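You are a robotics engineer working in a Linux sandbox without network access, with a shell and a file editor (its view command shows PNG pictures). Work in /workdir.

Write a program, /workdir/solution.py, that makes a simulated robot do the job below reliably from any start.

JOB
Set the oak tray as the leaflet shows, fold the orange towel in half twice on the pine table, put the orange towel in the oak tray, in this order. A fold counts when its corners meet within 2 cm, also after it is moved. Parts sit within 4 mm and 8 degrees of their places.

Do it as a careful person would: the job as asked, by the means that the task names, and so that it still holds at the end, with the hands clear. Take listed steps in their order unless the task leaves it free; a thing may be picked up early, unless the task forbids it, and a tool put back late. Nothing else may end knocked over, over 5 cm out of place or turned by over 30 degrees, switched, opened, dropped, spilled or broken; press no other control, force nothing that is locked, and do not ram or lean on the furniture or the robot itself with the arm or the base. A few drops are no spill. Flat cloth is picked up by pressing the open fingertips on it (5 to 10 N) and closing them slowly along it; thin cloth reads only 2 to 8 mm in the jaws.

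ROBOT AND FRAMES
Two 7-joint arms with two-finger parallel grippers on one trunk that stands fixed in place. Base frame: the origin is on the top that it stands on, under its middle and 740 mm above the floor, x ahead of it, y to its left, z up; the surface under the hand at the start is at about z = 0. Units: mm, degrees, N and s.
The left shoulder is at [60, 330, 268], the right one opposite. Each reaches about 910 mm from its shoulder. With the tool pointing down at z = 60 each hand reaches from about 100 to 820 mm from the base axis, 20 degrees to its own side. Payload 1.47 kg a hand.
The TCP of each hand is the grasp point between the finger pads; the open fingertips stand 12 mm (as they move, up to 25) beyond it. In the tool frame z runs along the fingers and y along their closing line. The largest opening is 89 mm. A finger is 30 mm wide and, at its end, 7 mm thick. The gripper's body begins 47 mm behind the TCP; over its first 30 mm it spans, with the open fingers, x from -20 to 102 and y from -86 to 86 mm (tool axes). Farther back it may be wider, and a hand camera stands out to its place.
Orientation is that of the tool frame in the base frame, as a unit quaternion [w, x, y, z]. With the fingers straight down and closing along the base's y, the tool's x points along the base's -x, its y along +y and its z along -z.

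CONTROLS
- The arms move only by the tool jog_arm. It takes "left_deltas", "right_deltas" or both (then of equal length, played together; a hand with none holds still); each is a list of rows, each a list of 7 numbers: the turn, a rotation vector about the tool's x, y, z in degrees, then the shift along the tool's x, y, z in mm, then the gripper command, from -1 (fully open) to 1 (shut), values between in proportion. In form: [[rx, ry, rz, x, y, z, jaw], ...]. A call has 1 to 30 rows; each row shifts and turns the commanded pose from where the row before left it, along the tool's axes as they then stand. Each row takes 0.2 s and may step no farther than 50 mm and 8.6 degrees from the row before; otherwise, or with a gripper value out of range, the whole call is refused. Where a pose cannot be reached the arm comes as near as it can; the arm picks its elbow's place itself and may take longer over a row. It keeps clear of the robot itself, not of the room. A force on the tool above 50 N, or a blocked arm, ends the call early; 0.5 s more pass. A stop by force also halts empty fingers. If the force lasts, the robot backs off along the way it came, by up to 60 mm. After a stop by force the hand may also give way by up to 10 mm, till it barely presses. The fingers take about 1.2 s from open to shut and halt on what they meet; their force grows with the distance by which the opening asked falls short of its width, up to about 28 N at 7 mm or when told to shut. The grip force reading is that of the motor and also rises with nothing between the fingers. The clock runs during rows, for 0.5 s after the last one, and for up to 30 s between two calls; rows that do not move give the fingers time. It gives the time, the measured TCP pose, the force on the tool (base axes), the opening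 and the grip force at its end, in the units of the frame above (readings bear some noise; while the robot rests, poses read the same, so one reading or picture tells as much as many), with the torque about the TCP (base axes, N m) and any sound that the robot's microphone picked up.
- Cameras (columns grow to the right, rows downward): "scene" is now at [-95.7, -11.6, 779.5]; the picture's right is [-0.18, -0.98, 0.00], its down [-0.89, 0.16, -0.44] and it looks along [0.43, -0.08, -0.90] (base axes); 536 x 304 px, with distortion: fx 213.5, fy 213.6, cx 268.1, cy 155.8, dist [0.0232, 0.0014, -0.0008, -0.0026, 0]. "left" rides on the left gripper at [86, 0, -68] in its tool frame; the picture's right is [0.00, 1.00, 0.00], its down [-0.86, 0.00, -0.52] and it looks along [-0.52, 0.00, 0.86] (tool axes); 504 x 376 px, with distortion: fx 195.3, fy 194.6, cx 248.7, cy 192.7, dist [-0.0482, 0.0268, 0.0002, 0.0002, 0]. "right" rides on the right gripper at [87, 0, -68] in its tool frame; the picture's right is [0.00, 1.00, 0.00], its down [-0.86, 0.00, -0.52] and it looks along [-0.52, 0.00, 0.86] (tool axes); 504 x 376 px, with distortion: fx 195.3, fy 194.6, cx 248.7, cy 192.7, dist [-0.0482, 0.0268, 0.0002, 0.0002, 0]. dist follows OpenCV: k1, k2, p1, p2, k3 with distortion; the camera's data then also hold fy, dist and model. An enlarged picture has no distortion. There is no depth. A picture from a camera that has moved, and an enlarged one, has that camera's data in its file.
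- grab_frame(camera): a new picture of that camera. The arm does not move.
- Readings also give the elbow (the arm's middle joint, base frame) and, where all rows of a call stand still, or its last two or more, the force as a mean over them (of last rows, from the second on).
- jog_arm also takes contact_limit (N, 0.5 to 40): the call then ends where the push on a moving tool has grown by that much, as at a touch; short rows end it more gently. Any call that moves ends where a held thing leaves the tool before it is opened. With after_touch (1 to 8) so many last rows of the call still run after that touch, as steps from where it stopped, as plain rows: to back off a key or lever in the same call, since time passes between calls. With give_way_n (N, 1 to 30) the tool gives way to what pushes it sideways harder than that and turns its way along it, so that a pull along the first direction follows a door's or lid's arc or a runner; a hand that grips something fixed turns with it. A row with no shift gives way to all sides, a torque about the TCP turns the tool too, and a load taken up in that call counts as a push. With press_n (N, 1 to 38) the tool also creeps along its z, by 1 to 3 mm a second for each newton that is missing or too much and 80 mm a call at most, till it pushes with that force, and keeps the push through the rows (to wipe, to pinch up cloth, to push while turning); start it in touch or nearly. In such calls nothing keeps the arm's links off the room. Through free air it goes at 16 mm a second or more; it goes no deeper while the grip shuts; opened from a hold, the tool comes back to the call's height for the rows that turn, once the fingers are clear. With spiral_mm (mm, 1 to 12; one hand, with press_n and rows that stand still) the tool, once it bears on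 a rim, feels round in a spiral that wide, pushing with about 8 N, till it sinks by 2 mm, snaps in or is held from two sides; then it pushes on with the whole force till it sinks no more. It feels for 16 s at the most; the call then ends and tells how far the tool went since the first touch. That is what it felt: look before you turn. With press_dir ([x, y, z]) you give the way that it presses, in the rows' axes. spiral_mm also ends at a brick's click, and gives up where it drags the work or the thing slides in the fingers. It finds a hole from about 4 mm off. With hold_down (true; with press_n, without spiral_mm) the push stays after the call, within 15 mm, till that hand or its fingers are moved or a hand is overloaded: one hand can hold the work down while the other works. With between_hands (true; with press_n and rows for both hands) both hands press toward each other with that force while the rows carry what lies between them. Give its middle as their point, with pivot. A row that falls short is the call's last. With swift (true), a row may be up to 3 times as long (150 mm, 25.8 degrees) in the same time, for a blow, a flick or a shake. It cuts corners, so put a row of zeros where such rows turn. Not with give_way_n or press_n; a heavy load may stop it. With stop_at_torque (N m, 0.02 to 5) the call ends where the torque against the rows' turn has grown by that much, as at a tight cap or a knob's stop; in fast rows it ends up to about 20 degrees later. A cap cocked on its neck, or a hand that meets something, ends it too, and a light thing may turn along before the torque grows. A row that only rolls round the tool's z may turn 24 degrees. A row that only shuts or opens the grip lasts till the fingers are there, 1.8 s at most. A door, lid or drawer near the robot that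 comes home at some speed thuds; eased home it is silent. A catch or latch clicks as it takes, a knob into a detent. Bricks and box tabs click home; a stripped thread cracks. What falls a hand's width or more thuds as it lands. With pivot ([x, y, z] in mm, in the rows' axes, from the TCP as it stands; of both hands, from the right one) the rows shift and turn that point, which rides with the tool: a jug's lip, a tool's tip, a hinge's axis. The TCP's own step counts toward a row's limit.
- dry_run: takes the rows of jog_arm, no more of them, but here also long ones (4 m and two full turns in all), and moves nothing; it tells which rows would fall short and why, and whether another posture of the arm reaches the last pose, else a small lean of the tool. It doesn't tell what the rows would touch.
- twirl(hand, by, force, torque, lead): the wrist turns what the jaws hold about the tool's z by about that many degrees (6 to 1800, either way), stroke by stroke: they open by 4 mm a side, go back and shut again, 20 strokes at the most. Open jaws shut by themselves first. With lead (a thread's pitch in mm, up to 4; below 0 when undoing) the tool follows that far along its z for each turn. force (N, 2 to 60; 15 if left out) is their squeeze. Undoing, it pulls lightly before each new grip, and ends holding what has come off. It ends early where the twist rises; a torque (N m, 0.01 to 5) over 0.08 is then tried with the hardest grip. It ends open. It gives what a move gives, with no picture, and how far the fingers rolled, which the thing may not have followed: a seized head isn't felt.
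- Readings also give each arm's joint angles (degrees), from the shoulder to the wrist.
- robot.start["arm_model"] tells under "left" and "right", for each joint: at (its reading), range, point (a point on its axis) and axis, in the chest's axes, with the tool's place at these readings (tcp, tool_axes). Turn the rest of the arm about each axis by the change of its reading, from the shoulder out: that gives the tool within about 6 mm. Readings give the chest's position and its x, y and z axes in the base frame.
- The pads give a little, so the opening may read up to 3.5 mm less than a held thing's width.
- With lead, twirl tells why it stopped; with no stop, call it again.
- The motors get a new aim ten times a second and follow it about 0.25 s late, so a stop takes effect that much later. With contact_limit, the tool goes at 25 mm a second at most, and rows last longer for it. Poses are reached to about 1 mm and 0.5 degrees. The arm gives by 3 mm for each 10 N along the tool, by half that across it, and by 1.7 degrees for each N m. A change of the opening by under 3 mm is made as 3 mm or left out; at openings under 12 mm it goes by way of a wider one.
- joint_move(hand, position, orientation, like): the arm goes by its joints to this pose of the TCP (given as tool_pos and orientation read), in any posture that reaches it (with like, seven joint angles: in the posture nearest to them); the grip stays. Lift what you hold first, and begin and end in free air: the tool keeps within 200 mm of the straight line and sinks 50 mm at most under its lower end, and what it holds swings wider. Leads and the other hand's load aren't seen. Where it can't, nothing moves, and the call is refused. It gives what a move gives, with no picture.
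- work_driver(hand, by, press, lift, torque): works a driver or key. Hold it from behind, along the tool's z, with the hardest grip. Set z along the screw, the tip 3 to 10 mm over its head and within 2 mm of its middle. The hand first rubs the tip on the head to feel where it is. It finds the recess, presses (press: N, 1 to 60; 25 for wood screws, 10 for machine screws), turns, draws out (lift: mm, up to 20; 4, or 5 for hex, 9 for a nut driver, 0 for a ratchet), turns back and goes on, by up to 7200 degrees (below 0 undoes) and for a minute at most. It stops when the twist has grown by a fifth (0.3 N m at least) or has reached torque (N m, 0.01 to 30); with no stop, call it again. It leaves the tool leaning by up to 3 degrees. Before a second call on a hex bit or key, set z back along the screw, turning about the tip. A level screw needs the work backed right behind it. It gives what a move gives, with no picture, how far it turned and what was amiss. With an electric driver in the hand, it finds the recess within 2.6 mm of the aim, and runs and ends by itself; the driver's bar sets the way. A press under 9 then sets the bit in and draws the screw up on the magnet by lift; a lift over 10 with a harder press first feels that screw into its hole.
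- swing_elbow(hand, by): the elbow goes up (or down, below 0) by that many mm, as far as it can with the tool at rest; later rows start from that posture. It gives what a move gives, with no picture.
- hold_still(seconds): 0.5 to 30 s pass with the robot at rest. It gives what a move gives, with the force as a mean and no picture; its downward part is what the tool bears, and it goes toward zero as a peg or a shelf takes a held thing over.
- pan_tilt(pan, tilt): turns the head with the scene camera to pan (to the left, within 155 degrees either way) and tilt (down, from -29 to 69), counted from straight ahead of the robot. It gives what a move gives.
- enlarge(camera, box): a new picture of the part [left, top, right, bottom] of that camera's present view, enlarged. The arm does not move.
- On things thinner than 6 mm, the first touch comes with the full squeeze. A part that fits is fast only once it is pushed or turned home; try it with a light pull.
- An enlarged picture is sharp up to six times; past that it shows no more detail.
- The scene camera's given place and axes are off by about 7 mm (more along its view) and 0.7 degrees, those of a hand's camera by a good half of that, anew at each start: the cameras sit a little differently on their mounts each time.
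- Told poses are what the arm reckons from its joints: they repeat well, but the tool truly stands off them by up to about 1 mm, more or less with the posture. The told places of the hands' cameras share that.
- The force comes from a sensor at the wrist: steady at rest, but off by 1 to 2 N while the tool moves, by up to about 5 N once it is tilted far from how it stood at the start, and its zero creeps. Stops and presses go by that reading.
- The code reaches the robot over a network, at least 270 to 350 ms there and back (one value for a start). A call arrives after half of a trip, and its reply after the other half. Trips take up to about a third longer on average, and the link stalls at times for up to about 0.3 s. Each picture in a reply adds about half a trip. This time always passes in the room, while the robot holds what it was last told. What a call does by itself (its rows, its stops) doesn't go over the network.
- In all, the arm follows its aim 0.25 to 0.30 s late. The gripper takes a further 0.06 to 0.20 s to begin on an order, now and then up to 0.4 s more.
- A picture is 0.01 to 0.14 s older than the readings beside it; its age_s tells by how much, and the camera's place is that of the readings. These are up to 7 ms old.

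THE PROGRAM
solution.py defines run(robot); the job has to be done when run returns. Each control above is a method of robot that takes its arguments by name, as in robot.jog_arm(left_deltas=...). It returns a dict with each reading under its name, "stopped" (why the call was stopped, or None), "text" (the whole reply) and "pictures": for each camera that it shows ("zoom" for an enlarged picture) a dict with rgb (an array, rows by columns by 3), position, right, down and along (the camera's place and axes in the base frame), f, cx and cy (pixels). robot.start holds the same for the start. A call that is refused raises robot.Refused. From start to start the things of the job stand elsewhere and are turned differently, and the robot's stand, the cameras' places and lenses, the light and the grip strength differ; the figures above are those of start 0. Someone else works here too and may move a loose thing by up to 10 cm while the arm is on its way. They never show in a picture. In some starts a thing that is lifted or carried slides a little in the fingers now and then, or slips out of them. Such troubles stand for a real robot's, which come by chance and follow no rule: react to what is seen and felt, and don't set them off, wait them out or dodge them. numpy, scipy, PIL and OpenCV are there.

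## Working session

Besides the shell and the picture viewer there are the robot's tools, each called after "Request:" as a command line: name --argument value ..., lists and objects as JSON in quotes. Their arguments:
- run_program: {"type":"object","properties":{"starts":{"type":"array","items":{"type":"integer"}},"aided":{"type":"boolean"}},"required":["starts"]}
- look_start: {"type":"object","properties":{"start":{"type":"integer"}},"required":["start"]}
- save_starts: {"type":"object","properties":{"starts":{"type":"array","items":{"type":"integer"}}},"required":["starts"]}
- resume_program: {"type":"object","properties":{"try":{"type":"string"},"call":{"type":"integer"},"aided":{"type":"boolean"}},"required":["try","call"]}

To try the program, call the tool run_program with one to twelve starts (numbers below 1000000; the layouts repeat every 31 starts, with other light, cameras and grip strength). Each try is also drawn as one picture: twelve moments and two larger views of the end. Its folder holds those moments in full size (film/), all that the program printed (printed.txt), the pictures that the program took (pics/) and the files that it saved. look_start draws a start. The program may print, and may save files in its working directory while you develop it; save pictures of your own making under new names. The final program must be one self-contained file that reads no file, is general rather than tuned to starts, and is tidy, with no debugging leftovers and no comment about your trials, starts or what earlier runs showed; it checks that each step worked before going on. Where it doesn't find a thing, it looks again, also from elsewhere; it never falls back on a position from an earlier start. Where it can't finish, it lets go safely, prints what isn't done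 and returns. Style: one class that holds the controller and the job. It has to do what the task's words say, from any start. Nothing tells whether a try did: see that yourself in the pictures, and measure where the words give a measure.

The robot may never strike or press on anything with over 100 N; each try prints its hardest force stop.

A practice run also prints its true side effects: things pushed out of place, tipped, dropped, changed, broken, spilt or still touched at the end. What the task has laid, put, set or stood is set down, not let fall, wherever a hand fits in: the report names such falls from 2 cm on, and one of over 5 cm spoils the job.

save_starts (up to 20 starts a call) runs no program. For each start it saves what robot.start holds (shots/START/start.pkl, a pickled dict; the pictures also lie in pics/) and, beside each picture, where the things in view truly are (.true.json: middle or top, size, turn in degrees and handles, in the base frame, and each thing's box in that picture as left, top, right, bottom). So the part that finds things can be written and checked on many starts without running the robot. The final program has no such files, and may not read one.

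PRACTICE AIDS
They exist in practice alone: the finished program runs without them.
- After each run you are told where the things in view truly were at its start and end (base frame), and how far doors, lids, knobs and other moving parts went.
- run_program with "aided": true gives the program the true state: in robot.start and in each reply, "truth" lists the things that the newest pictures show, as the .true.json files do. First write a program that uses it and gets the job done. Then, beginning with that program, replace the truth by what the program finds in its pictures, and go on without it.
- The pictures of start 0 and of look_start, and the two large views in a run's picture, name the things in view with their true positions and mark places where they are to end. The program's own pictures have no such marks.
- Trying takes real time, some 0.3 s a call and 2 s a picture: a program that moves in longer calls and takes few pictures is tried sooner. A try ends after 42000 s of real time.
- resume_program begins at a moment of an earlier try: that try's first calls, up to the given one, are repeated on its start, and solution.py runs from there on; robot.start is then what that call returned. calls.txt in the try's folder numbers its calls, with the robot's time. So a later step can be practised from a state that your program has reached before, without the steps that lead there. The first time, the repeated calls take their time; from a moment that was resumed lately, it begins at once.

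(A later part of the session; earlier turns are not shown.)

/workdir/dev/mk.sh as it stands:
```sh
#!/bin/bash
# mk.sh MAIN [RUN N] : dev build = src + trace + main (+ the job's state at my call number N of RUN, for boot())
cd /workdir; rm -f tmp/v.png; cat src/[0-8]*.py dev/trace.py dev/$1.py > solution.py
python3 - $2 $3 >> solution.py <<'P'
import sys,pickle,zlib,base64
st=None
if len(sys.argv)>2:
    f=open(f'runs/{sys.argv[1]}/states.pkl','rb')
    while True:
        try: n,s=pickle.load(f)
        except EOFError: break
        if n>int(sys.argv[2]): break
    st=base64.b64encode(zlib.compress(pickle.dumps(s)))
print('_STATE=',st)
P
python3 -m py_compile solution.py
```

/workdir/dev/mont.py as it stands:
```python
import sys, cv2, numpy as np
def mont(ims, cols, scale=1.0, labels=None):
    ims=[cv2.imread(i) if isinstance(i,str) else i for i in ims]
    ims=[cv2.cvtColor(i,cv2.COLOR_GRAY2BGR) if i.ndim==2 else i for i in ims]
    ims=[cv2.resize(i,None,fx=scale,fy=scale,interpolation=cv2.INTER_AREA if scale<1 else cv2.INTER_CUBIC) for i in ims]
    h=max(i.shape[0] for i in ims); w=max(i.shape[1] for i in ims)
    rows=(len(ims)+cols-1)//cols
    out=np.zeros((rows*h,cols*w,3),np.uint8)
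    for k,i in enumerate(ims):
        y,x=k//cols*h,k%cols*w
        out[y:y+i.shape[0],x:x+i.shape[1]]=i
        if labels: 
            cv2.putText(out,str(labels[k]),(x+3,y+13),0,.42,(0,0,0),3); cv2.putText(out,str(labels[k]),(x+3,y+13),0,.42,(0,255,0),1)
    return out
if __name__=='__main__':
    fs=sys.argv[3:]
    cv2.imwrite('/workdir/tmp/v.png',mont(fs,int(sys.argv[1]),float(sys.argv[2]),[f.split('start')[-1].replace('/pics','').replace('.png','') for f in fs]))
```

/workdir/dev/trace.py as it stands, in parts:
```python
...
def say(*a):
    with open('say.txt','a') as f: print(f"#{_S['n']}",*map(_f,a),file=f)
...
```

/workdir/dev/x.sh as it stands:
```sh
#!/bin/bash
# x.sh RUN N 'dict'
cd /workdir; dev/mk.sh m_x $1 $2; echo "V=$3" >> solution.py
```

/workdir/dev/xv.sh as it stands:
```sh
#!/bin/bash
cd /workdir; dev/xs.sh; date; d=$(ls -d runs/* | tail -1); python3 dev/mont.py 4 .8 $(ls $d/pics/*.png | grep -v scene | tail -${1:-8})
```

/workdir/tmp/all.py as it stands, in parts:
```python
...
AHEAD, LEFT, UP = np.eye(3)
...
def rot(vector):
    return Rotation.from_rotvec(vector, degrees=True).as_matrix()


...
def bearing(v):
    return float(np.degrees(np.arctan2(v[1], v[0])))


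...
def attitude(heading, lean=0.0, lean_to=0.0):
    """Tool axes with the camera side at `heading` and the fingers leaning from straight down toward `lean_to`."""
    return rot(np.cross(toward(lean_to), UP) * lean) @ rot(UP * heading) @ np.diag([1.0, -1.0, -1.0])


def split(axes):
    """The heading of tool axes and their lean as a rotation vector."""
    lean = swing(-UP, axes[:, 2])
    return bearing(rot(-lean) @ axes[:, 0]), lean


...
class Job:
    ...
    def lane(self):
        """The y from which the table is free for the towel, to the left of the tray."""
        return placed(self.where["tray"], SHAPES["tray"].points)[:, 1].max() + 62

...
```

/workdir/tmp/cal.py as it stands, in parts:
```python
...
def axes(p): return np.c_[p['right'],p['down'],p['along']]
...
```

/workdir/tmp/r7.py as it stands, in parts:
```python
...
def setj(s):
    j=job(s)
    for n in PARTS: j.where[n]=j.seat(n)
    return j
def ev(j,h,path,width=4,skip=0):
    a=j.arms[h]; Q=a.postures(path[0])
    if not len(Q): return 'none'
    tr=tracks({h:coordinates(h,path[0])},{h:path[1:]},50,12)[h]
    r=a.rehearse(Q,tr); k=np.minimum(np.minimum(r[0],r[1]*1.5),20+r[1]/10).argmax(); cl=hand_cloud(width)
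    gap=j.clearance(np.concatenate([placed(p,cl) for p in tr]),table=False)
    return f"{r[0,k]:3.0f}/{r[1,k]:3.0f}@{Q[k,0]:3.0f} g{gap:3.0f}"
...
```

```bash
cd /workdir; cat dev/m_x_right.py; cat tmp/r7.py tmp/r20.py tmp/r21.py tmp/r22.py; cat dev/lib.py; sed -n 112,165p src/4_control.py
```

```text
_S['max']=6
def rel(j,tag,cam='scene'):
    if cam: j.look(cam)
    k=_corners()[_S['order']]; say('RESULT',tag,int(max(norm(a-b) for a in k for b in k)),int(max(norm((a-b)[:2]) for a in k for b in k)),(k-k.mean(0)).round().astype(int),k.mean(0).astype(int))
def zoom(j,p,r=170):
    v=j.look('scene'); c=v.project(np.array(p,float)); s=r*213/norm(p-v.pose[0]); j.call('enlarge',camera='scene',box=np.int32(np.clip(np.r_[c-s,c+s],0,[535,303]*2)).tolist())
def draw2(j,end):
    return [spot([x,j.lane()+V.get('Y',70)],attitude(-90,l,0),z) for x,z,l in ((640,290,32),(750,270,35),(752,50,35),(680,20,32),(end,10,22))]
def jaws(along,lean,rise): return rot(UP*along)@rot(LEFT*-rise)@attitude(0,lean,90)
def tips_at(p,axes): return np.array(p,float)-25*axes[:,2],axes
@guarded
def run(robot):
    j=boot(robot); y=j.lane(); o=j.see_towel(195,8); k=_corners(); _S['order']=sorted(range(4),key=lambda i:(k[i,1]>k[:,1].mean(),k[i,2]*(1 if k[i,1]<k[:,1].mean() else -1)))
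    frame,(length,breadth)=o.frame(90); across=frame[0],frame[1]@rot(UP*-90)
    mid=o.section(across,-.8*breadth,.8*breadth).mean(); far=-o.section(frame,-30,30)[0]
    point=placed(across,[far-V['d'],mid,10]); path=draw2(j,V['end'])
    j.pinch({'left':(point,bearing(across[1][:,0]))},65,6,{'left':path})
    j.move('left',raised(j.pose('left'),170),*path,step=25)
    j.grip(['left'],40); p,a=j.pose('left'); j.move('left',(p-50*a[:,2]-8*AHEAD,a),(at(p,170),a),step=25)
    o=j.see_towel(100,12,200); rel(j,'fold2',0)
    tip=min(o.tips(),key=lambda t:norm(t[0]-[720,y+20,0]))[0]; frame,(length,b)=o.frame(0)
    nose=placed(frame,[-length-11,0,0]); a=attitude(0)
    for _ in range(3):
        by=V['out']-tip[0]; say('tip',tip)
        if by<4: break
        path=[spot(nose+d*AHEAD,a,z) for d,z in ((-15,90),(-15,-3),(by,-3),(by-15,0),(by-15,150))]; nose=nose+by*AHEAD
        j.opening['left']=70; j.ready('left',path); j.move('left',path[1],step=25); j.move('left',*path[2:4],step=6); j.move('left',path[4])
        o=Outline(j.look_down('left',np.array([640,y+60,0]),200),10,j.bare_table()); rel(j,'pushed',0); j.cloth=o.inside; tip=min(o.tips(),key=lambda t:norm(t[0]-[760,y+20,0]))[0]
    j.park('left')
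    K=_corners().mean(0); G=jaws(*V['G']); P=np.array([V['x'],K[1]+V['e'],0]); B=placed(j.where['tray'],BAY_MIDDLE)*[1,1,0]+[80,V['e']-62,0]
    way=[tips_at(P+d,G) for d in ([0,-V['e'],90],[0,-V['e'],V['z']],[0,0,V['z']])]
    carry=[tips_at(P+[-25,0,80],jaws(0,48,25)),tips_at(P+[-130,0,190],jaws(15,52,50)),tips_at(P+[-190,-20,310],attitude(70,65,70)),tips_at(B+[-150,0,310],attitude(85,65,85))]
    lay=[tips_at(B+[-240,0,225],attitude(85,65,85)),tips_at(B+[-170,0,180],jaws(20,52,50)),tips_at(B+[-70,0,100],jaws(0,46,25)),tips_at(B+[0,0,42],jaws(0,42,0))]
    j.opening['right']=V['w']; j.ready('right',way+carry+lay,least=-10); say('gap',j.clearance(placed(way[1],hand_cloud(V['w'])),table=False))
    j.move('right',*way[1:],contact_limit=6); j.look('right')
    j.call('jog_arm',right_deltas=[[0,0,0,*((12-V['z'])/7*UP@G).tolist(),float(x)] for x in np.linspace(j.jaw('right'),1,7)]); j.grip(['right'],0); j.look('right'); rel(j,'gripped',0)
    if j.width('right')<5: return
    j.move('right',*carry,step=25); rel(j,'hang'); zoom(j,j.pose('right')[0]-100*UP)
    j.move('right',*lay[:2],step=20); zoom(j,j.pose('right')[0]-80*UP)
    j.move('right',*lay[2:],step=20); rel(j,'laid'); zoom(j,j.pose('right')[0]-80*AHEAD)
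    j.grip(['right'],30); p,a=j.pose('right'); j.move('right',(p+[30,-10,10],a),(p+[35,-20,150],a),step=15)
    W=j.look_down('right',placed(j.where['tray'],BAY_MIDDLE),200); Outline(W,22,norm(Outline.SPOTS-j.where['tray'][0])<260,.72); rel(j,'end',0)
from lay import *
def setj(s):
    j=job(s)
    for n in PARTS: j.where[n]=j.seat(n)
    return j
def ev(j,h,path,width=4,skip=0):
    a=j.arms[h]; Q=a.postures(path[0])
    if not len(Q): return 'none'
    tr=tracks({h:coordinates(h,path[0])},{h:path[1:]},50,12)[h]
    r=a.rehearse(Q,tr); k=np.minimum(np.minimum(r[0],r[1]*1.5),20+r[1]/10).argmax(); cl=hand_cloud(width)
    gap=j.clearance(np.concatenate([placed(p,cl) for p in tr]),table=False)
    return f"{r[0,k]:3.0f}/{r[1,k]:3.0f}@{Q[k,0]:3.0f} g{gap:3.0f}"
if __name__=='__main__':
  for s in (26,2,7,21,5,18,17):
    j=setj(s); y=j.lane(); tail=np.array([525,y+60,150]); out=[]
    for lean,to,e in ((50,30,15),(50,40,15),(55,36,15),(45,36,15)):
        path=[(tail-130*SIDEWAYS[:,2],SIDEWAYS),(tail,SIDEWAYS)]+[spot([x,y],attitude(70,l,to),z) for x,z,l in ((470,330,30),(420,262,25),(600,205,40),(700,110,lean-5),(715,25,lean-5))]
        path+=[spot([x,y],attitude(45,l,to),z) for x,z,l in ((640,330,lean-5),(748,300,lean),(748,50,lean),(680,20,lean-8),(450,10,e))]
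        out.append(ev(j,'right',path))
    print(s,int(y),*out,sep=' | ')
from r7 import *
def jaws(along,lean,rise):
    return rot(UP*along)@rot(LEFT*-rise)@attitude(0,lean,90)
if __name__=='__main__':
  C=((0,45,0),(-20,48,0),(-35,48,0),(0,45,20),(-20,48,15),(-30,50,15),(-45,50,0))
  print(C)
  for s in (26,2,7,29,5,18,17):
    j=setj(s); y=j.lane()
    for dy in (0,40):
      print(s,int(y+dy),*[ev(j,'right',[(np.array([752,y+dy,z])-25*jaws(*c)[:,2],jaws(*c)) for z in (60,0,60)])[:-5] for c in C],sep=' | ')
from r7 import *
def jaws(along,lean,rise): return rot(UP*along)@rot(LEFT*-rise)@attitude(0,lean,-90)
def T(p,axes): return np.array(p,float)-25*axes[:,2],axes
if __name__=='__main__':
  for s in range(31):
    j=setj(s); y=j.lane(); tray=j.where['tray']; M=placed(tray,BAY_MIDDLE)*[1,1,0]; al=wrap(bearing(tray[1][:,1])-45,180)+45; R=rot(UP*al)
    out=[ev(j,'left',[T([756,Y,z],jaws(0,45,0)) for z in (60,0,60)])[:-5] for Y in (250,)]
    for yaw in (0,):
      lay=[T(M+R@[x,22,z],jaws(al+yaw-a,l,r)) for x,z,a,l,r in ((-70,310,15,50,55),(-160,225,15,50,55),(-90,180,15,50,50),(10,100,0,46,25),(80,42,0,42,10))]
      out+=[ev(j,'left',lay)]+[ev(j,'left',[p,p])[:7] for p in lay[1::3]]
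    print(s,int(y),np.int32(M[:2]),int(bearing(tray[1][:,0])),*out,sep=' | ')
from r7 import *
def jaws(along,lean,rise): return rot(UP*along)@rot(LEFT*-rise)@attitude(0,lean,90)
W=44; cl=hand_cloud(W); cl=np.r_[cl,np.concatenate([np.linspace(a,b,12) for a,b in itertools.combinations(hand_pieces(W)[0]*[1,1,1],2)])]
for s in (2,5,17):
  j=setj(s); y=j.lane(); res=[]
  for c in itertools.product((0,-12,-24,-36),(42,50,58),(0,12,24)):
    G=jaws(*c); low=np.array([[x,W/2,tip_length(W)] for x in (-11,11)])@G.T; z=-8-low[:,2].max(); pts=cl@G.T+[0,0,z]; x=743-pts[pts[:,2]<3,0].min()
    for dy in range(-20,100,10):
        p=np.array([x,y+dy-low[:,1].mean(),z])
        if j.clearance(placed((p,G),cl),table=False)>5: break
    r=ev(j,'right',[(p+50*UP,G),(p,G),(p+[0,18,0],G)])
    if r!='none': a,b=map(float,r.split('@')[0].split('/')); res.append((min(a,b*1.5),c,int(x+low[:,0].mean()),dy,r[:11]))
  print(s,int(y)); [print('  ',*r[1:]) for r in sorted([r for r in res if r[2]<775],reverse=True)[:6]]
import sys, glob, json, pickle, time
sys.path.insert(0,'/workdir/dev')
from data import *
open('/workdir/tmp/all.py','w').write(''.join(open(_f).read() for _f in sorted(glob.glob('/workdir/src/[0-9]*.py'))))
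exec(compile(open('/workdir/tmp/all.py').read(),'/workdir/tmp/all.py','exec'))
np.set_printoptions(precision=1,suppress=True,linewidth=200)
NAMES={'yellow':'yellow miniature','pink':'pink miniature','teal':'teal miniature','crock':'stoneware crock','cork':'wide cork','dish':'china dish','soap':'olive soap tablet','tray':'oak tray','board':'toiletries board','leaflet':'oak tray leaflet'}
CAM=(np.array([86.5,0,-68]),np.array([[0,1,0],[-.856,0,-.517],[-.517,0,.856]]).T)
def view(p,x,full=None,width=88.8):
    q=full or p; tool=compose((q['position'],np.c_[q['right'],q['down'],q['along']]),inverse(CAM))
    return View(p,x,[placed(tool,k) for k in hand_pieces(width)])
def draw(v,items,crop=None,size=250):
    im=v.rgb[:,:,::-1].copy(); im[v.clear==0]=im[v.clear==0]//2+np.uint8([100,0,0]); o=np.zeros(2); k=1
    if crop is not None:
        c=v.project(crop[0]); r=norm(v.project(crop[0]+crop[1]*v.pose[1][:,0])-c); k=size/2/r; o=c-r
        im=cv2.warpAffine(im,np.array([[k,0,-k*o[0]],[0,k,-k*o[1]]]),(size,size),flags=cv2.INTER_CUBIC)
    for sh,pose in items:
        for q in (v.project(sh.outline(pose,v.pose[0],70)[0])-o)*k: cv2.circle(im,tuple(np.int32(q*16)),14,(0,0,255),-1,cv2.LINE_AA,4)
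    return im
class Run:
    def __init__(s,d):
        s.d=d if d.startswith('runs') else 'runs/'+d; s.log={r['n']:r for r in log(s.d)}
        fs=[f for f in sorted(glob.glob(s.d+'/pics/*.png')) if not f.split('/')[-1].startswith('000_')]
        ns=[n for n,r in s.log.items() if r['call'] in ('grab_frame','enlarge')]
        s.files=dict(zip(ns,fs))
    def state(s,n): return [r for k,r in s.log.items() if k<=n and 'left_tool_pos' in r][-1]
    def pose(s,n,h):
        r=s.state(n); w,*v=r[h+'_orientation']; return np.array(r[h+'_tool_pos']),Rotation.from_quat([*v,w]).as_matrix()
    def view(s,n,mount=None):
        c=s.log[n]['camera']; m=np.array(s.log[max(s.log)]['mount'][c]) if mount is None else mount
        return View(load(s.files[n]),m,[placed(s.pose(n,c),k) for k in hand_pieces(s.state(n)[c+'_width'])] if c!='scene' else [])
    def truth(s,n,name):
        return [t for k,r in s.log.items() if k<=n for t in r.get('truth',[]) if t['name']==NAMES.get(name,name) and 'top' not in t][-1]
def states(R):
    f=open(R.d+'/states.pkl','rb'); S={}
    while True:
        try: n,s=pickle.load(f); S[n]=s
        except EOFError: return S
def cases(pattern,kind='search',names=PARTS,last=260):
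    import re
    for d in sorted(glob.glob('runs/'+pattern)):
        R=Run(d); S=states(R); seen=set()
        for l in open(d+'/say.txt'):
            m=re.match(r'#(\d+) '+kind+r' (\w+)',l)
            if m and 24<int(m[1])<last and m[2] in names and R.log[int(m[1])]['call']=='enlarge':
                n,name=int(m[1]),m[2]; t=R.truth(n,name); key=(name,*t['centre'],len(S[n]['set']))
                if key in seen: continue
                seen.add(key); vs=[R.view(k) for k in [k for k in R.files if k<=n][-2 if kind=='search' else -1:]]
                for p in S[n]['set']*(name=='tray')+list(S[n]['held'][:1] if S[n]['held'] else ()):
                    for v in vs[-1:] if S[n]['held'] and p==S[n]['held'][0] else vs: v.hide(placed(S[n]['where'][p],SHAPES[p].points))
                yield d[5:],n,name,vs,t
class Fake:
    Refused=KeyError
    def __init__(s): s.start=pickle.load(open('/workdir/shots/0/start.pkl','rb'))
def job_at(R,n):
    j=Job(Fake()); st=states(R)[n]; j.__dict__.update(st); j.last=R.state(n)
    for a in j.arms.values(): a.leaflet=st['sheet']
    return j
def rectify(v,pose,xs,ys,z):
    G=np.stack(np.meshgrid(xs,ys,float(z),indexing='ij'),-1)[:,:,0]; return sample(v.rgb,v.project(placed(pose,G)))[:,:,::-1].copy()
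            rows[hand + "_deltas"] = [np.r_[rotvec(turn), shift, self.jaw(hand)].tolist() for shift, turn in steps]
        for first in range(0, len(steps), 30):
            reply = self.call("jog_arm", **{key: value[first:first + 30] for key, value in rows.items()}, **options)
            if reply["stopped"] and "contact_limit" in options and "left the tool" not in reply["stopped"]:
                return True
            if reply["stopped"] or "out of reach" in reply["text"]:
                raise Setback(reply["stopped"] or "a pose is out of reach")
        return False

    def move(self, hand, *path, **options):
        return self.follow({hand: path}, **options)

    def grip(self, hands, width):
        """Opens or shuts the jaws. A grip that stalls before it squeezes is eased and shut again."""
        self.opening.update({hand: width for hand in hands})
        self.call("jog_arm", **{hand + "_deltas": [[0] * 6 + [self.jaw(hand)]] for hand in hands})
        for hand in list(hands) * 2:
            if width == 0 and self.last[hand + "_gripper_force"] < 13:
                eased = 1 - 2 * min((self.width(hand) + 6) / FULL_OPEN, 1)
                self.call("jog_arm", **{hand + "_deltas": [[0] * 6 + [eased], [0] * 6 + [1]]})

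    def press(self, hand, force, **options):
        self.call("jog_arm", **{hand + "_deltas": [[0] * 6 + [self.jaw(hand)]] * 7}, press_n=force, **options)

    def rise(self, hand, height):
        position, axes = self.pose(hand)
        if position[2] < height - 5:
            self.move(hand, (at(position, height), axes), step=30)

    def park(self, hand):
        home = np.array([440.0, -470 * SIDE[hand], 290]), attitude(70 * SIDE[hand])
        if norm(self.pose(hand)[0] - home[0]) > 50:
            self.rise(hand, 170)
            if self.plan(hand, [home])[0] < 4:
                self.rise(hand, 260)
            self.ready(hand, [home], sway=200, least=-12)

    def clearance(self, points, ignore=(), table=True):
        """How near points come to the table, the cloths and the other things."""
        gaps = [points[:, 2].min() + 3] * table
        for name, pose in self.where.items():
            x, y, z = within(pose, points).T
            if name == "leaflet":
                gaps.append(np.maximum(0.877 * (x - 94) + 0.48 * z, abs(y) - 210).min())
            elif name == "tray":
                outside = np.max([abs(x) - 135, abs(y) - 140, z + 3 - np.where(x > 53, WELL_TOP, TRAY_RIM)], 0)
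                in_bay = np.min([88 - abs(x - BAY_MIDDLE[0]), 131 - abs(y), z + 3 - TRAY_FLOOR], 0)
                gaps.append(np.maximum(outside, in_bay).min() + 99 * (name in ignore))
            elif name not in ignore:
                gaps.append(SHAPES[name].distance(pose, points).min())
        if len(self.cloth):
            gaps.append(np.maximum(KDTree(self.cloth[:, :2]).query(points[:, :2])[0], points[:, 2] - 80).min() + 2)
        return min(gaps)
```

```bash
cd /workdir; cp dev/m_x.py dev/m_x_hand.py; cp dev/m_x_right.py dev/m_x.py; dev/x.sh 043_start2 429 "dict(d=20,end=545,out=770,x=762,e=32,z=-6,w=76,G=(0,45,0),Y=70)"; cat dev/xs.sh
```

```text
#!/bin/bash
cd /workdir; d=$(ls -d runs/* | tail -1); grep -v -E "TOWEL|outline|touch" $d/say.txt | cut -c1-150
```

Request:
resume_program --try "043_start2" --call 429 --aided true

```text
start 2: the program ran to its end; ended at 1090 s after 48 calls; force stops 0; side effects: none; picture: runs/063_start2/film.png
truly, at the start (base frame, mm): oak tray middle [577.0, -214.0, 12.0], turned 90.0 degrees; teal miniature middle [405.0, -7.0, 36.0], turned -28.0 degrees; pink miniature middle [334.0, 48.0, 44.0], turned -136.0 degrees; yellow miniature middle [345.0, -65.0, 44.0], turned 90.0 degrees; stoneware crock middle [345.0, -130.0, 31.0], turned 90.0 degrees; wide cork middle [345.0, -200.0, 19.0], turned 90.0 degrees; china dish middle [312.0, -352.0, 20.0], turned -139.0 degrees; olive soap tablet middle [329.0, -261.0, 19.0], turned 117.0 degrees; orange towel middle [642.0, 143.0, 20.0], its own corners [[635.0, 215.0, 3.0], [526.0, 124.0, 15.0], [714.0, 82.0, 3.0], [720.0, 192.0, 3.0]], 31% lying open; pine table top [340.0, -110.0, 0.0], turned -90.0 degrees; oak tray top [577.0, -252.0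, 6.0], turned 90.0 degrees; oak tray leaflet middle [172.0, -58.0, 133.0], turned 91.0 degrees; toiletries board middle [345.0, -150.0, 4.0], turned 90.0 degrees
truly, at the end (base frame, mm): oak tray middle [577.0, -214.0, 12.0], turned 90.0 degrees; teal miniature middle [549.0, -123.0, 42.0], turned -29.0 degrees; pink miniature middle [364.0, 26.0, 44.0], turned -140.0 degrees; yellow miniature middle [367.0, -87.0, 44.0], turned 86.0 degrees; stoneware crock middle [363.0, -153.0, 31.0], turned 86.0 degrees; wide cork middle [359.0, -222.0, 19.0], turned 86.0 degrees; china dish middle [315.0, -372.0, 20.0], turned -143.0 degrees; olive soap tablet middle [339.0, -282.0, 19.0], turned 113.0 degrees; orange towel middle [710.0, 89.0, 9.0], its own corners [[770.0, 29.0, -53.0], [765.0, 79.0, -45.0], [755.0, 44.0, -28.0], [787.0, 14.0, -41.0]], 20% lying open; pine table top [340.0, -110.0, 0.0], turned -90.0 degrees; oak tray top [577.0, -252.0, 6.0], turned 90.0 degrees; yellow t-shirt middle [606.0, -542.0, 31.0], its own corners (two of the hem, then the upper outer ends) [[574.0, -553.0, 9.0], [600.0, -560.0, 1.0], [664.0, -628.0, 1.0], [579.0, -442.0, 2.0]], the middle of its top edge [649.0, -525.0, 2.0], 22% lying open; toiletries board middle [362.0, -173.0, 4.0], turned 86.0 degrees
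```

```bash
cd /workdir; dev/xv.sh 8
```

```text
#12 grip [l,9.9,27.4]
#21 RESULT fold2 66 66 [[7,38,0],[-19,7,0],[1,-28,0],[11,-16,0]] [697,31,3]
#21 tip [693,12.4,.00]
#25 TIGHT left 2.1 ([648,61,200] y67 t180)
#29 RESULT pushed 66 66 [[3,37,-6],[-17,3,15],[8,-29,3],[5,-12,-11]] [751,33,-11]
#29 tip [744,10.5,.00]
#34 TIGHT left 1.4 ([648,61,200] y67 t180)
#38 RESULT pushed 69 69 [[-3,38,-4],[-12,1,15],[15,-29,1],[0,-11,-13]] [769,39,-30]
#38 tip [760,17.2,.00]
#43 TIGHT left 1.4 ([648,61,200] y67 t180)
#47 RESULT pushed 68 68 [[-4,38,-3],[-14,2,14],[18,-28,1],[1,-12,-11]] [769,41,-41]
#48 TIGHT right -53 ([762,23.8,108] y-0 t135)
#48 SETBACK the right arm has no room for that
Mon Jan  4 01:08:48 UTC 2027
```

View /workdir/tmp/v.png

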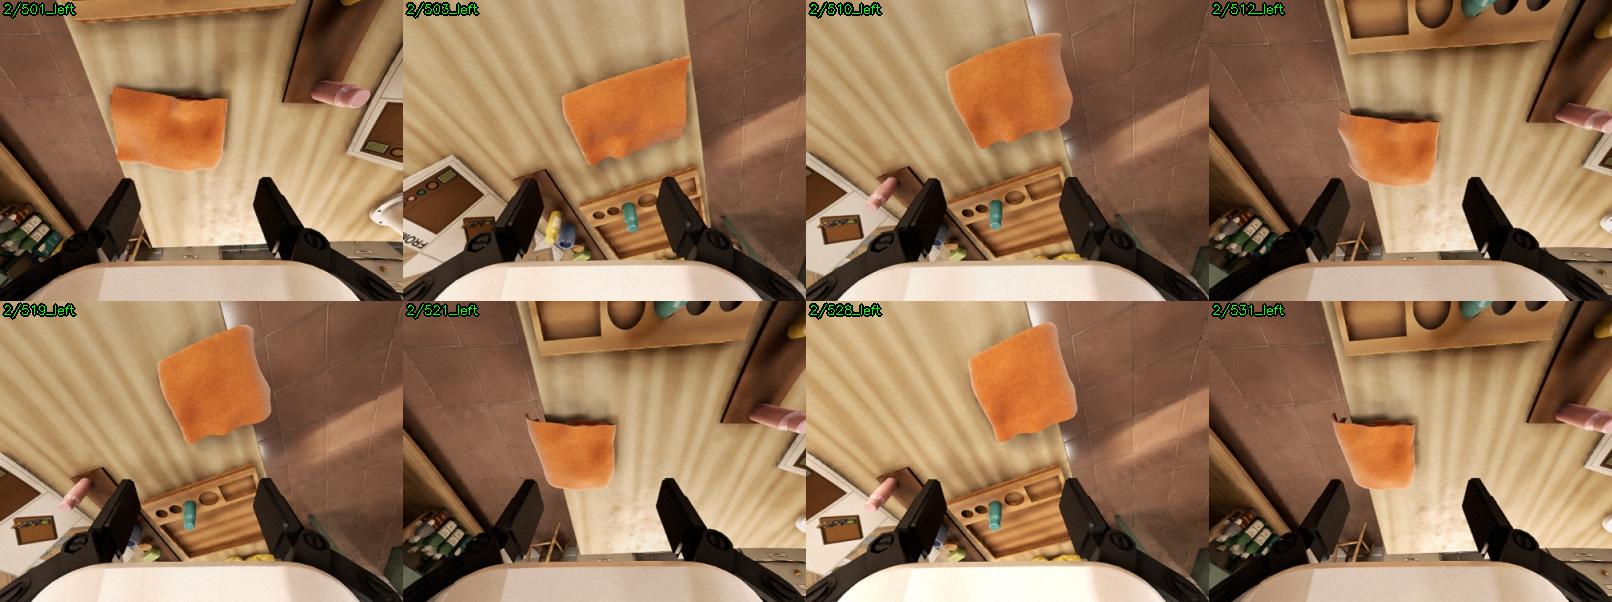

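```bash
cd /workdir; cat > tmp/g2.py <<'E'
import glob,json,re
for d in sorted(glob.glob('runs/0[4-6]*_start*')):
    if int(d[5:8])<44: continue
    try: L=[json.loads(l) for l in open(d+'/log.jsonl')]; S=open(d+'/say.txt').read().split('\n')
    except: continue
    g=[l for l in S if ' grip [l' in l][:1]
    if not g: continue
    n=int(g[0].split()[0][1:]); r=[l for l in S if 'RESULT' in l and ('fold2' in l)][:1]
    print(d[5:],[(x['left_width'],int(x['time_s']%1000)) for x in L if n-1<=x['n']<=n+4 and 'left_width' in x and x['left_width']<30],[x['left_tool_pos'] for x in L if x['n']==n],r and r[0].split('fold2')[1][:60])
E
python3 tmp/g2.py
```

```text
044_start2 [(9.9, 996), (9.9, 997), (9.9, 999), (9.6, 6), (9.6, 8)] [[567.8, 179.1, 31.8]] []
045_start2 [(9.9, 997), (9.9, 998), (9.9, 999), (9.6, 6), (9.6, 8)] [[582.1, 178.8, 31.8]]  17 9 [[3,1,-4],[-5,-2,-7],[2,-3,9],[1,5,3]] [649,33,10]
046_start2 [(9.9, 998), (9.9, 999), (9.6, 0), (9.1, 6), (9.1, 8)] [[585.1, 178.4, 31.5]]  18 9 [[1,1,-4],[-6,-2,-7],[3,-3,9],[1,5,3]] [649,38,10]
047_start2 [(9.9, 997), (9.9, 998), (9.9, 999), (9.1, 6), (9.6, 10)] [[582.2, 178.2, 31.7]]  19 11 [[2,-2,-3],[-6,-2,-8],[3,0,9],[2,6,3]] [679,-4,11]
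048_start2 [(9.9, 996), (9.9, 998), (9.9, 999), (9.1, 5), (9.6, 10)] [[582.6, 178.1, 31.9]]  19 10 [[2,-2,-3],[-6,-2,-8],[3,0,9],[2,5,3]] [676,-7,11]
049_start2 [(9.9, 997), (9.9, 998), (9.9, 0), (9.6, 7), (10.4, 10)] [[581.9, 178.0, 32.1]]  134 133 [[-21,26,-4],[-48,-77,5],[34,22,2],[35,28,-3]] [639
050_start2 [(9.9, 997), (9.9, 998), (9.9, 999), (9.1, 7), (9.6, 12)] [[581.9, 178.7, 32.2]]  18 10 [[2,0,-3],[-2,-5,-8],[2,0,9],[-2,5,3]] [687,132,11]
051_start2 [(9.9, 997), (9.9, 998), (9.9, 999), (9.6, 7), (9.6, 12)] [[581.8, 178.8, 32.4]]  17 9 [[1,2,-4],[-1,-6,-8],[3,0,8],[-3,4,2]] [689,127,10]
052_start2 [(9.9, 997), (9.9, 998), (9.9, 999), (9.1, 6), (9.6, 11)] [[581.8, 178.9, 32.3]]  17 9 [[2,0,-3],[-6,-2,-8],[2,-2,8],[1,5,3]] [631,-2,11]
053_start2 [(9.9, 998), (9.9, 999), (9.6, 0), (9.1, 7), (9.6, 12)] [[583.1, 178.3, 31.6]] []
054_start2 [(10.4, 998), (10.4, 999), (10.4, 0), (9.6, 7), (9.9, 12)] [[582.7, 179.0, 31.9]] []
055_start2 [(9.6, 998), (9.6, 999), (9.1, 0), (8.8, 7), (8.8, 9)] [[582.7, 178.1, 31.2]] []
056_start2 [(9.9, 997), (9.9, 998), (9.9, 999), (9.6, 7), (9.6, 12)] [[581.1, 178.3, 32.3]]  18 11 [[3,0,-4],[-7,-2,-7],[3,-2,9],[2,4,3]] [629,-5,10]
057_start2 [(9.9, 998), (9.9, 999), (9.9, 0), (9.6, 7), (9.9, 12)] [[582.2, 179.1, 33.4]]  18 9 [[3,3,-3],[-6,2,-7],[1,-5,9],[1,1,2]] [582,22,10]
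058_start2 [(9.9, 997), (9.9, 998), (9.9, 999), (9.1, 6), (9.6, 11)] [[582.2, 178.4, 32.2]]  19 10 [[2,-2,-3],[-6,-3,-8],[3,-1,9],[1,5,3]] [608,18,11]
059_start2 [(9.9, 997), (9.9, 998), (9.6, 999), (9.1, 7), (9.6, 11)] [[581.7, 178.6, 32.2]]  17 7 [[2,0,-3],[-5,-1,-8],[2,-3,8],[1,4,3]] [702,12,11]
060_start2 [(9.6, 997), (9.6, 998), (9.6, 999), (9.1, 7), (9.6, 11)] [[582.0, 179.0, 32.2]]  17 8 [[3,0,-3],[-4,0,-8],[0,-4,9],[1,4,3]] [703,13,11]
061_start2 [(9.9, 997), (9.9, 998), (9.9, 999), (9.1, 7), (9.6, 11)] [[582.2, 178.3, 32.1]]  17 9 [[3,0,-4],[-5,-2,-8],[1,-4,8],[2,5,2]] [702,12,10]
062_start2 [(9.1, 998), (9.1, 999), (8.8, 0), (8.8, 7), (8.8, 11)] [[582.3, 178.4, 31.1]]  27 26 [[8,6,-5],[-12,-8,-7],[-4,-6,10],[7,10,1]] [707,73,9]
063_start2 [(9.9, 997), (9.9, 998), (9.9, 0), (9.1, 7), (9.1, 11)] [[582.1, 178.6, 32.1]]  66 66 [[7,38,0],[-19,7,0],[1,-28,0],[11,-16,0]] [697,31,3]
```

```bash
cd /workdir; cat tmp/lay.py | head -20; cat > tmp/r30.py <<'E'
from r7 import *
def jaws(along,lean,rise): return rot(UP*along)@rot(LEFT*-rise)@attitude(0,lean,90)
def T(p,axes): return np.array(p,float)-25*axes[:,2],axes
if __name__=='__main__':
  j=setj(2); a=j.arms['right']; print(a.range.T, a.points, a.tcp)
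  C=((0,35,0),(0,45,0),(0,55,0),(0,45,10),(0,45,20),(10,45,10),(15,45,20),(20,45,30))
  print(C)
  for y in (-60,-20,20,60,100,140):
      print(y,*[ev(j,'right',[T([762,y+d,z],jaws(*c)) for d,z in ((-32,60),(-32,-6),(0,-6),(0,20))])[:11] for c in C],sep=' | ')
  print([(s,int(setj(s).lane())) for s in range(31)])
E
cd tmp; cd ..; python3 tmp/r30.py
```

```text
import sys; sys.path.insert(0,'/workdir/dev')
from lib import *
def layout(s):
    T={}
    for f in glob.glob(f'/workdir/shots/{s}/**/*.true.json',recursive=True):
        d=json.load(open(f)); d=d if isinstance(d,list) else d.get('things',d)
        for t in d:
            if 'top' not in t: T[t['name']]=t
    return T
def job(s):
    T=layout(s); F=Fake(); F.start=pickle.load(open(f'/workdir/shots/{s}/start.pkl','rb')); j=Job(F)
    for n,full in NAMES.items():
        t=T.get(full)
        if t: j.where[n]=(np.array(t['centre'])*[1,1,n in PARTS],rot(UP*(t['yaw']-90*(n in('board','leaflet')))))
    sheet = [(94 - z * 145 / 265, y, z) for z, count in ((265, 22), (200, 8), (130, 8), (60, 8)) for y in np.linspace(-210, 210, count)]
    for a in j.arms.values(): a.leaflet=placed(j.where['leaflet'],sheet)
    j.T=T; return j
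if __name__=='__main__':
    for s in range(17,31):
        j=job(s); w=j.where
[[-175. -116. -175.   25. -175.    3. -175.]
 [ 175.   36.  175.  181.  175.  178.  175.]] [[  60.  -330.     0. ]
 [  60.  -330.     0. ]
 [  -6.1 -449.8  259.1]
 [  32.7 -422.6  281.6]
 [ 303.9 -201.7  312.5]
 [ 303.9 -201.7  312.5]
 [ 360.8 -151.3  215.6]] [ 360.9 -151.3   65.8]
((0, 35, 0), (0, 45, 0), (0, 55, 0), (0, 45, 10), (0, 45, 20), (10, 45, 10), (15, 45, 20), (20, 45, 30))
-60 |  11/  6@162 |  14/ 10@158 |  10/ 10@157 |  20/ 19@150 |  19/ 17@152 |  14/ 10@158 |  18/ 16@153 |  17/ 14@155
-20 |   1/ -3@168 |   8/  3@163 |   8/  5@161 |  17/ 14@154 |  16/ 12@157 |   8/  3@163 |  14/ 10@158 |  14/ 10@159
20 | none |  -2/ -6@170 |  -0/ -5@167 |  13/  8@159 |  12/  7@162 |  -2/ -6@170 |   8/  3@163 |   8/  6@162
60 | none | none |  -4/-29@175 |   5/  0@166 |   4/  3@165 | none |  -6/-10@170 |  -0/ -0@165
100 | none | none | none | -10/-13@174 |   0/ -3@170 | none | none |  -7/-11@173
140 | none | none | none | none |  -8/-12@174 | none | none | none
[(0, -46), (1, 3), (2, -16), (3, -43), (4, 18), (5, 55), (6, 39), (7, 12), (8, 59), (9, -28), (10, -9), (11, 12), (12, 50), (13, -12), (14, 39), (15, 0), (16, -55), (17, 79), (18, 70), (19, 65), (20, 21), (21, 40), (22, 41), (23, -46), (24, 40), (25, 13), (26, -73), (27, 47), (28, 17), (29, 40), (30, 4)]
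```

```bash
cd /workdir; cat > tmp/r31.py <<'E'
from r30 import *
J=sorted([(setj(s).lane(),s) for s in range(31)])[8:]
for y,s in J:
    j=setj(s)
    print(s,int(y),np.int32(j.where['leaflet'][0][:2]),np.int32(j.where['tray'][0][:2]),int(bearing(j.where['tray'][1][:,0])),*[ev(j,'right',[T([762,y+dy+d,z],jaws(0,45,12)) for d,z in ((-32,60),(-32,-6),(0,-6),(0,20))])[:11] for dy in (-10,20,50)],sep=' | ')
E
python3 tmp/r31.py
```

```text
10 | -9 | [171  -7] | [ 554 -209] | 89 |  20/ 13@155 |  15/ 10@158 |   9/  6@161
15 | 0 | [166  16] | [ 569 -211] | 84 |  19/ 12@157 |  14/  9@159 |   9/  5@162
1 | 3 | [175 -18] | [ 559 -214] | -173 |  19/ 11@157 |  14/  8@159 |  10/  4@163
30 | 4 | [169  53] | [ 576 -195] | 89 |  19/ 11@157 |  13/  9@159 |  10/  4@163
11 | 12 | [175 -21] | [ 563 -187] | 91 |  19/ 10@158 |  11/  7@160 |  10/  2@164
7 | 12 | [184 -50] | [ 557 -189] | 88 |  19/ 10@158 |  11/  7@160 |  10/  2@165
25 | 13 | [168  41] | [ 573 -186] | 91 |  15/ 11@157 |  11/  7@160 |  10/  2@165
28 | 17 | [172  38] | [ 573 -180] | 89 |  15/ 11@157 |  10/  7@160 |   9/  1@165
4 | 18 | [165  21] | [ 577 -181] | 89 |  15/ 11@157 |  11/  7@161 |  10/  1@165
20 | 21 | [174  16] | [ 570 -185] | 86 |  15/ 10@158 |   9/  6@161 |   9/ -0@166
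6 | 39 | [180  36] | [ 581 -158] | 89 |  12/  8@160 |  10/  3@164 |  10/ -5@169
14 | 39 | [170  20] | [ 565 -174] | 97 |  12/  8@160 |  10/  3@164 |  11/ -5@169
21 | 40 | [179 -20] | [ 560 -164] | 87 |  12/  8@160 |  10/  2@164 |  11/ -5@169
29 | 40 | [170  20] | [ 552 -166] | -2 |  12/  8@160 |  10/  2@164 |  10/ -5@170
24 | 40 | [167  13] | [ 575 -161] | 88 |  12/  8@160 |  10/  2@164 |  10/ -5@170
22 | 41 | [175  23] | [ 562 -158] | -91 |  12/  8@160 |  10/  2@164 |  11/ -5@170
27 | 47 | [171  21] | [ 592 -159] | -94 |  11/  7@160 |  10/  1@165 |  11/ -7@171
12 | 50 | [168   2] | [ 573 -149] | 89 |   9/  6@161 |   9/  0@166 |  11/ -8@172
5 | 55 | [163  -8] | [ 569 -144] | 89 |   9/  5@162 |  10/ -1@167 |  12/-10@173
8 | 59 | [173   7] | [ 574 -160] | 80 |  10/  5@162 |  10/ -2@167 |  12/-12@174
19 | 65 | [178  40] | [ 577 -134] | 91 |  10/  3@163 |  10/ -4@169 |  12/-16@175
18 | 70 | [166 -14] | [ 556 -136] | 94 |  10/  2@164 |  11/ -5@170 | none
17 | 79 | [163  31] | [ 571 -120] | 91 |   9/  0@166 |  11/ -8@171 | none
```

```bash
cd /workdir; for n in 045 046 047 048 050 051 052 056 057 058; do echo $n $(grep -E "grip \[r|RESULT (end|hang|laid)" runs/${n}_start2/say.txt | cut -d' ' -f2- | cut -c1-100); done; grep -h "RESULT" runs/043_*/say.txt | grep -E "fold2|end" | cut -c1-100; grep -h -B0 -A3 FLAT runs/043_*/say.txt | grep grip
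```

```text
045 RESULT hang 30 25 [[0,0,-7],[-15,-2,-2],[9,-10,15],[7,11,-5]] [768,37,63] grip [r,4.8,28.1] RESULT hang 40 34 [[0,2,-10],[-18,4,-2],[12,-14,18],[7,8,-6]] [782,-315,66] RESULT end 22 21 [[8,2,-5],[-10,-4,-7],[-5,-6,10],[7,8,1]] [683,-306,15]
046 RESULT hang 50 49 [[-4,-1,-8],[-21,-9,2],[26,5,12],[-1,5,-6]] [787,43,64] grip [r,8.3,21.9] RESULT hang 60 51 [[-2,0,-12],[-28,-13,-5],[22,0,26],[8,13,-9]] [776,-297,81] RESULT end 37 36 [[8,1,-2],[-6,-13,-8],[-16,-4,8],[14,17,3]] [663,-307,17]
047
048 RESULT hang 63 58 [[-14,2,-6],[-22,-12,-6],[22,-24,18],[14,34,-5]] [748,67,9] RESULT end 72 72 [[13,10,1],[9,-10,-4],[-25,-34,-4],[2,33,6]] [736,50,6] RESULT hang 128 122 [[-47,2,-8],[-1,-43,-2],[26,-35,37],[22,77,-26]] [762,57,11] RESULT end 173 173 [[-88,-25,0],[11,8,0],[12,-43,0],[64,59,0]] [681,78,3] RESULT hang 213 203 [[-127,25,-21],[54,-47,-3],[51,-74,44],[22,95,-21]] [724,25,23] RESULT end 274 274 [[-138,32,0],[6,-70,0],[124,-53,0],[8,92,0]] [554,29,3]
050 grip [r,12.0,25.9] RESULT hang 51 38 [[-4,-4,-11],[-20,-10,-7],[17,-1,28],[7,14,-9]] [780,-284,78] RESULT end 47 47 [[10,3,0],[-1,-6,-6],[-24,-12,3],[14,16,4]] [658,-296,15]
051 grip [r,8.3,27.5] RESULT hang 55 46 [[-2,-2,-14],[-28,-4,-2],[18,-6,28],[10,13,-12]] [769,-294,81] RESULT end 47 47 [[13,4,-1],[-8,-9,-5],[-21,-12,2],[17,16,4]] [657,-306,14]
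052 grip [r,9.6,23.4] RESULT hang 245 92 [[18,-16,51],[-40,54,-167],[10,-18,62],[14,-20,53]] [557,-37,292] RESULT end 244 244 [[-33,47,-3],[106,-145,-9],[-38,52,8],[-34,47,3]] [513,-229,11]
056 grip [r,10.4,26.4] RESULT hang 257 64 [[-6,-9,55],[29,34,-181],[-14,-14,68],[-10,-12,59]] [567,-22,302] RESULT end 266 266 [[-60,-2,-4],[196,14,0],[-70,-6,8],[-66,-6,-2]] [533,-166,24]
057
058
#343 RESULT fold2 34 [[20,5,11],[-2,-2,3],[-8,6,15],[-10,-8,16]]
#359 RESULT end 75 [[27,2,33],[15,6,20],[0,13,32],[-43,-20,18]] [[37,-120],[71,70],[-57,113],[-89,-1
#153 RESULT fold2 26.0 [[8,4,8],[-16,-6,5],[8,-6,11],[-1,8,21]]
#169 RESULT end 36 [[11,1,16],[-6,-5,10],[14,8,20],[-19,-3,29]] [[-60,-111],[71,-101],[72,84],[-51,1
#159 RESULT fold2 32 [[1,-12,3],[-7,10,3],[3,-10,10],[2,14,22]]
#173 RESULT end 31 [[9,-9,30],[-5,0,10],[13,2,26],[-17,6,32]] [[35,-108],[70,83],[-76,100],[-91,-90]
#325 RESULT fold2 35 [[6,14,6],[-15,-14,7],[4,-1,9],[4,1,21]]
#339 RESULT end 53 [[22,16,38],[10,14,29],[-12,-14,36],[-20,-15,43]] [[32,-107],[70,72],[-48,125],[-
#302 RESULT fold2 27.7 [[4,-11,5],[-6,11,3],[4,-11,11],[-2,10,22]]
#316 RESULT end 37 [[7,-15,12],[-1,8,9],[15,3,19],[-21,4,28]] [[-81,-102],[61,-107],[74,86],[-77,87]
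#444 RESULT fold2 30 [[5,-1,4],[-16,-11,3],[6,9,9],[4,2,18]]
#458 RESULT end 31 [[20,-3,29],[-4,-8,36],[-8,6,35],[-6,4,44]] [[25,-111],[66,88],[-55,118],[-91,-91
#322 RESULT fold2 15.8 [[2,1,9],[-6,3,3],[4,5,15],[1,-8,12]]
#336 RESULT end 45 [[15,3,20],[-12,5,9],[-13,16,26],[9,-23,28]] [[114,81],[-3,115],[-57,-69],[49,-11
#528 RESULT fold2 54 [[9,18,3],[-25,-24,3],[8,14,9],[9,-8,12]]
#543 RESULT end 55 [[7,2,30],[26,-22,24],[-13,12,31],[-20,6,37]] [[-117,-60],[16,-114],[59,60],[-71,
#328 RESULT fold2 46 [[-8,-12,12],[-12,-9,3],[18,24,13],[0,-3,17]]
#344 RESULT end 39 [[0,-9,18],[0,-5,9],[16,19,23],[-16,-4,24]] [[51,-108],[76,83],[-53,104],[-84,-88
#474 RESULT fold2 31 [[7,6,8],[-15,-8,4],[5,-10,7],[2,13,19]]
#490 RESULT end 38 [[22,6,28],[4,2,21],[-12,-14,29],[-14,6,32]] [[41,-116],[70,70],[-48,107],[-82,-1
#317 grip [l,4.9,23.2] [r,5.1,16.1]
#127 grip [l,4.4,27.9] [r,8.7,25.2]
#134 grip [l,4.8,27.9] [r,4.4,25.7]
#301 grip [l,6.4,14.4] [r,7.2,16.6]
#276 grip [l,4.5,28.0] [r,4.0,27.9]
#418 grip [l,4.8,28.0] [r,4.8,27.6]
#298 grip [l,4.4,27.7] [r,4.4,28.0]
#502 grip [l,4.3,18.9] [r,4.9,28.0]
#302 grip [l,4.3,27.7] [r,4.0,28.1]
#449 grip [l,4.3,27.7] [r,4.3,27.3]
```

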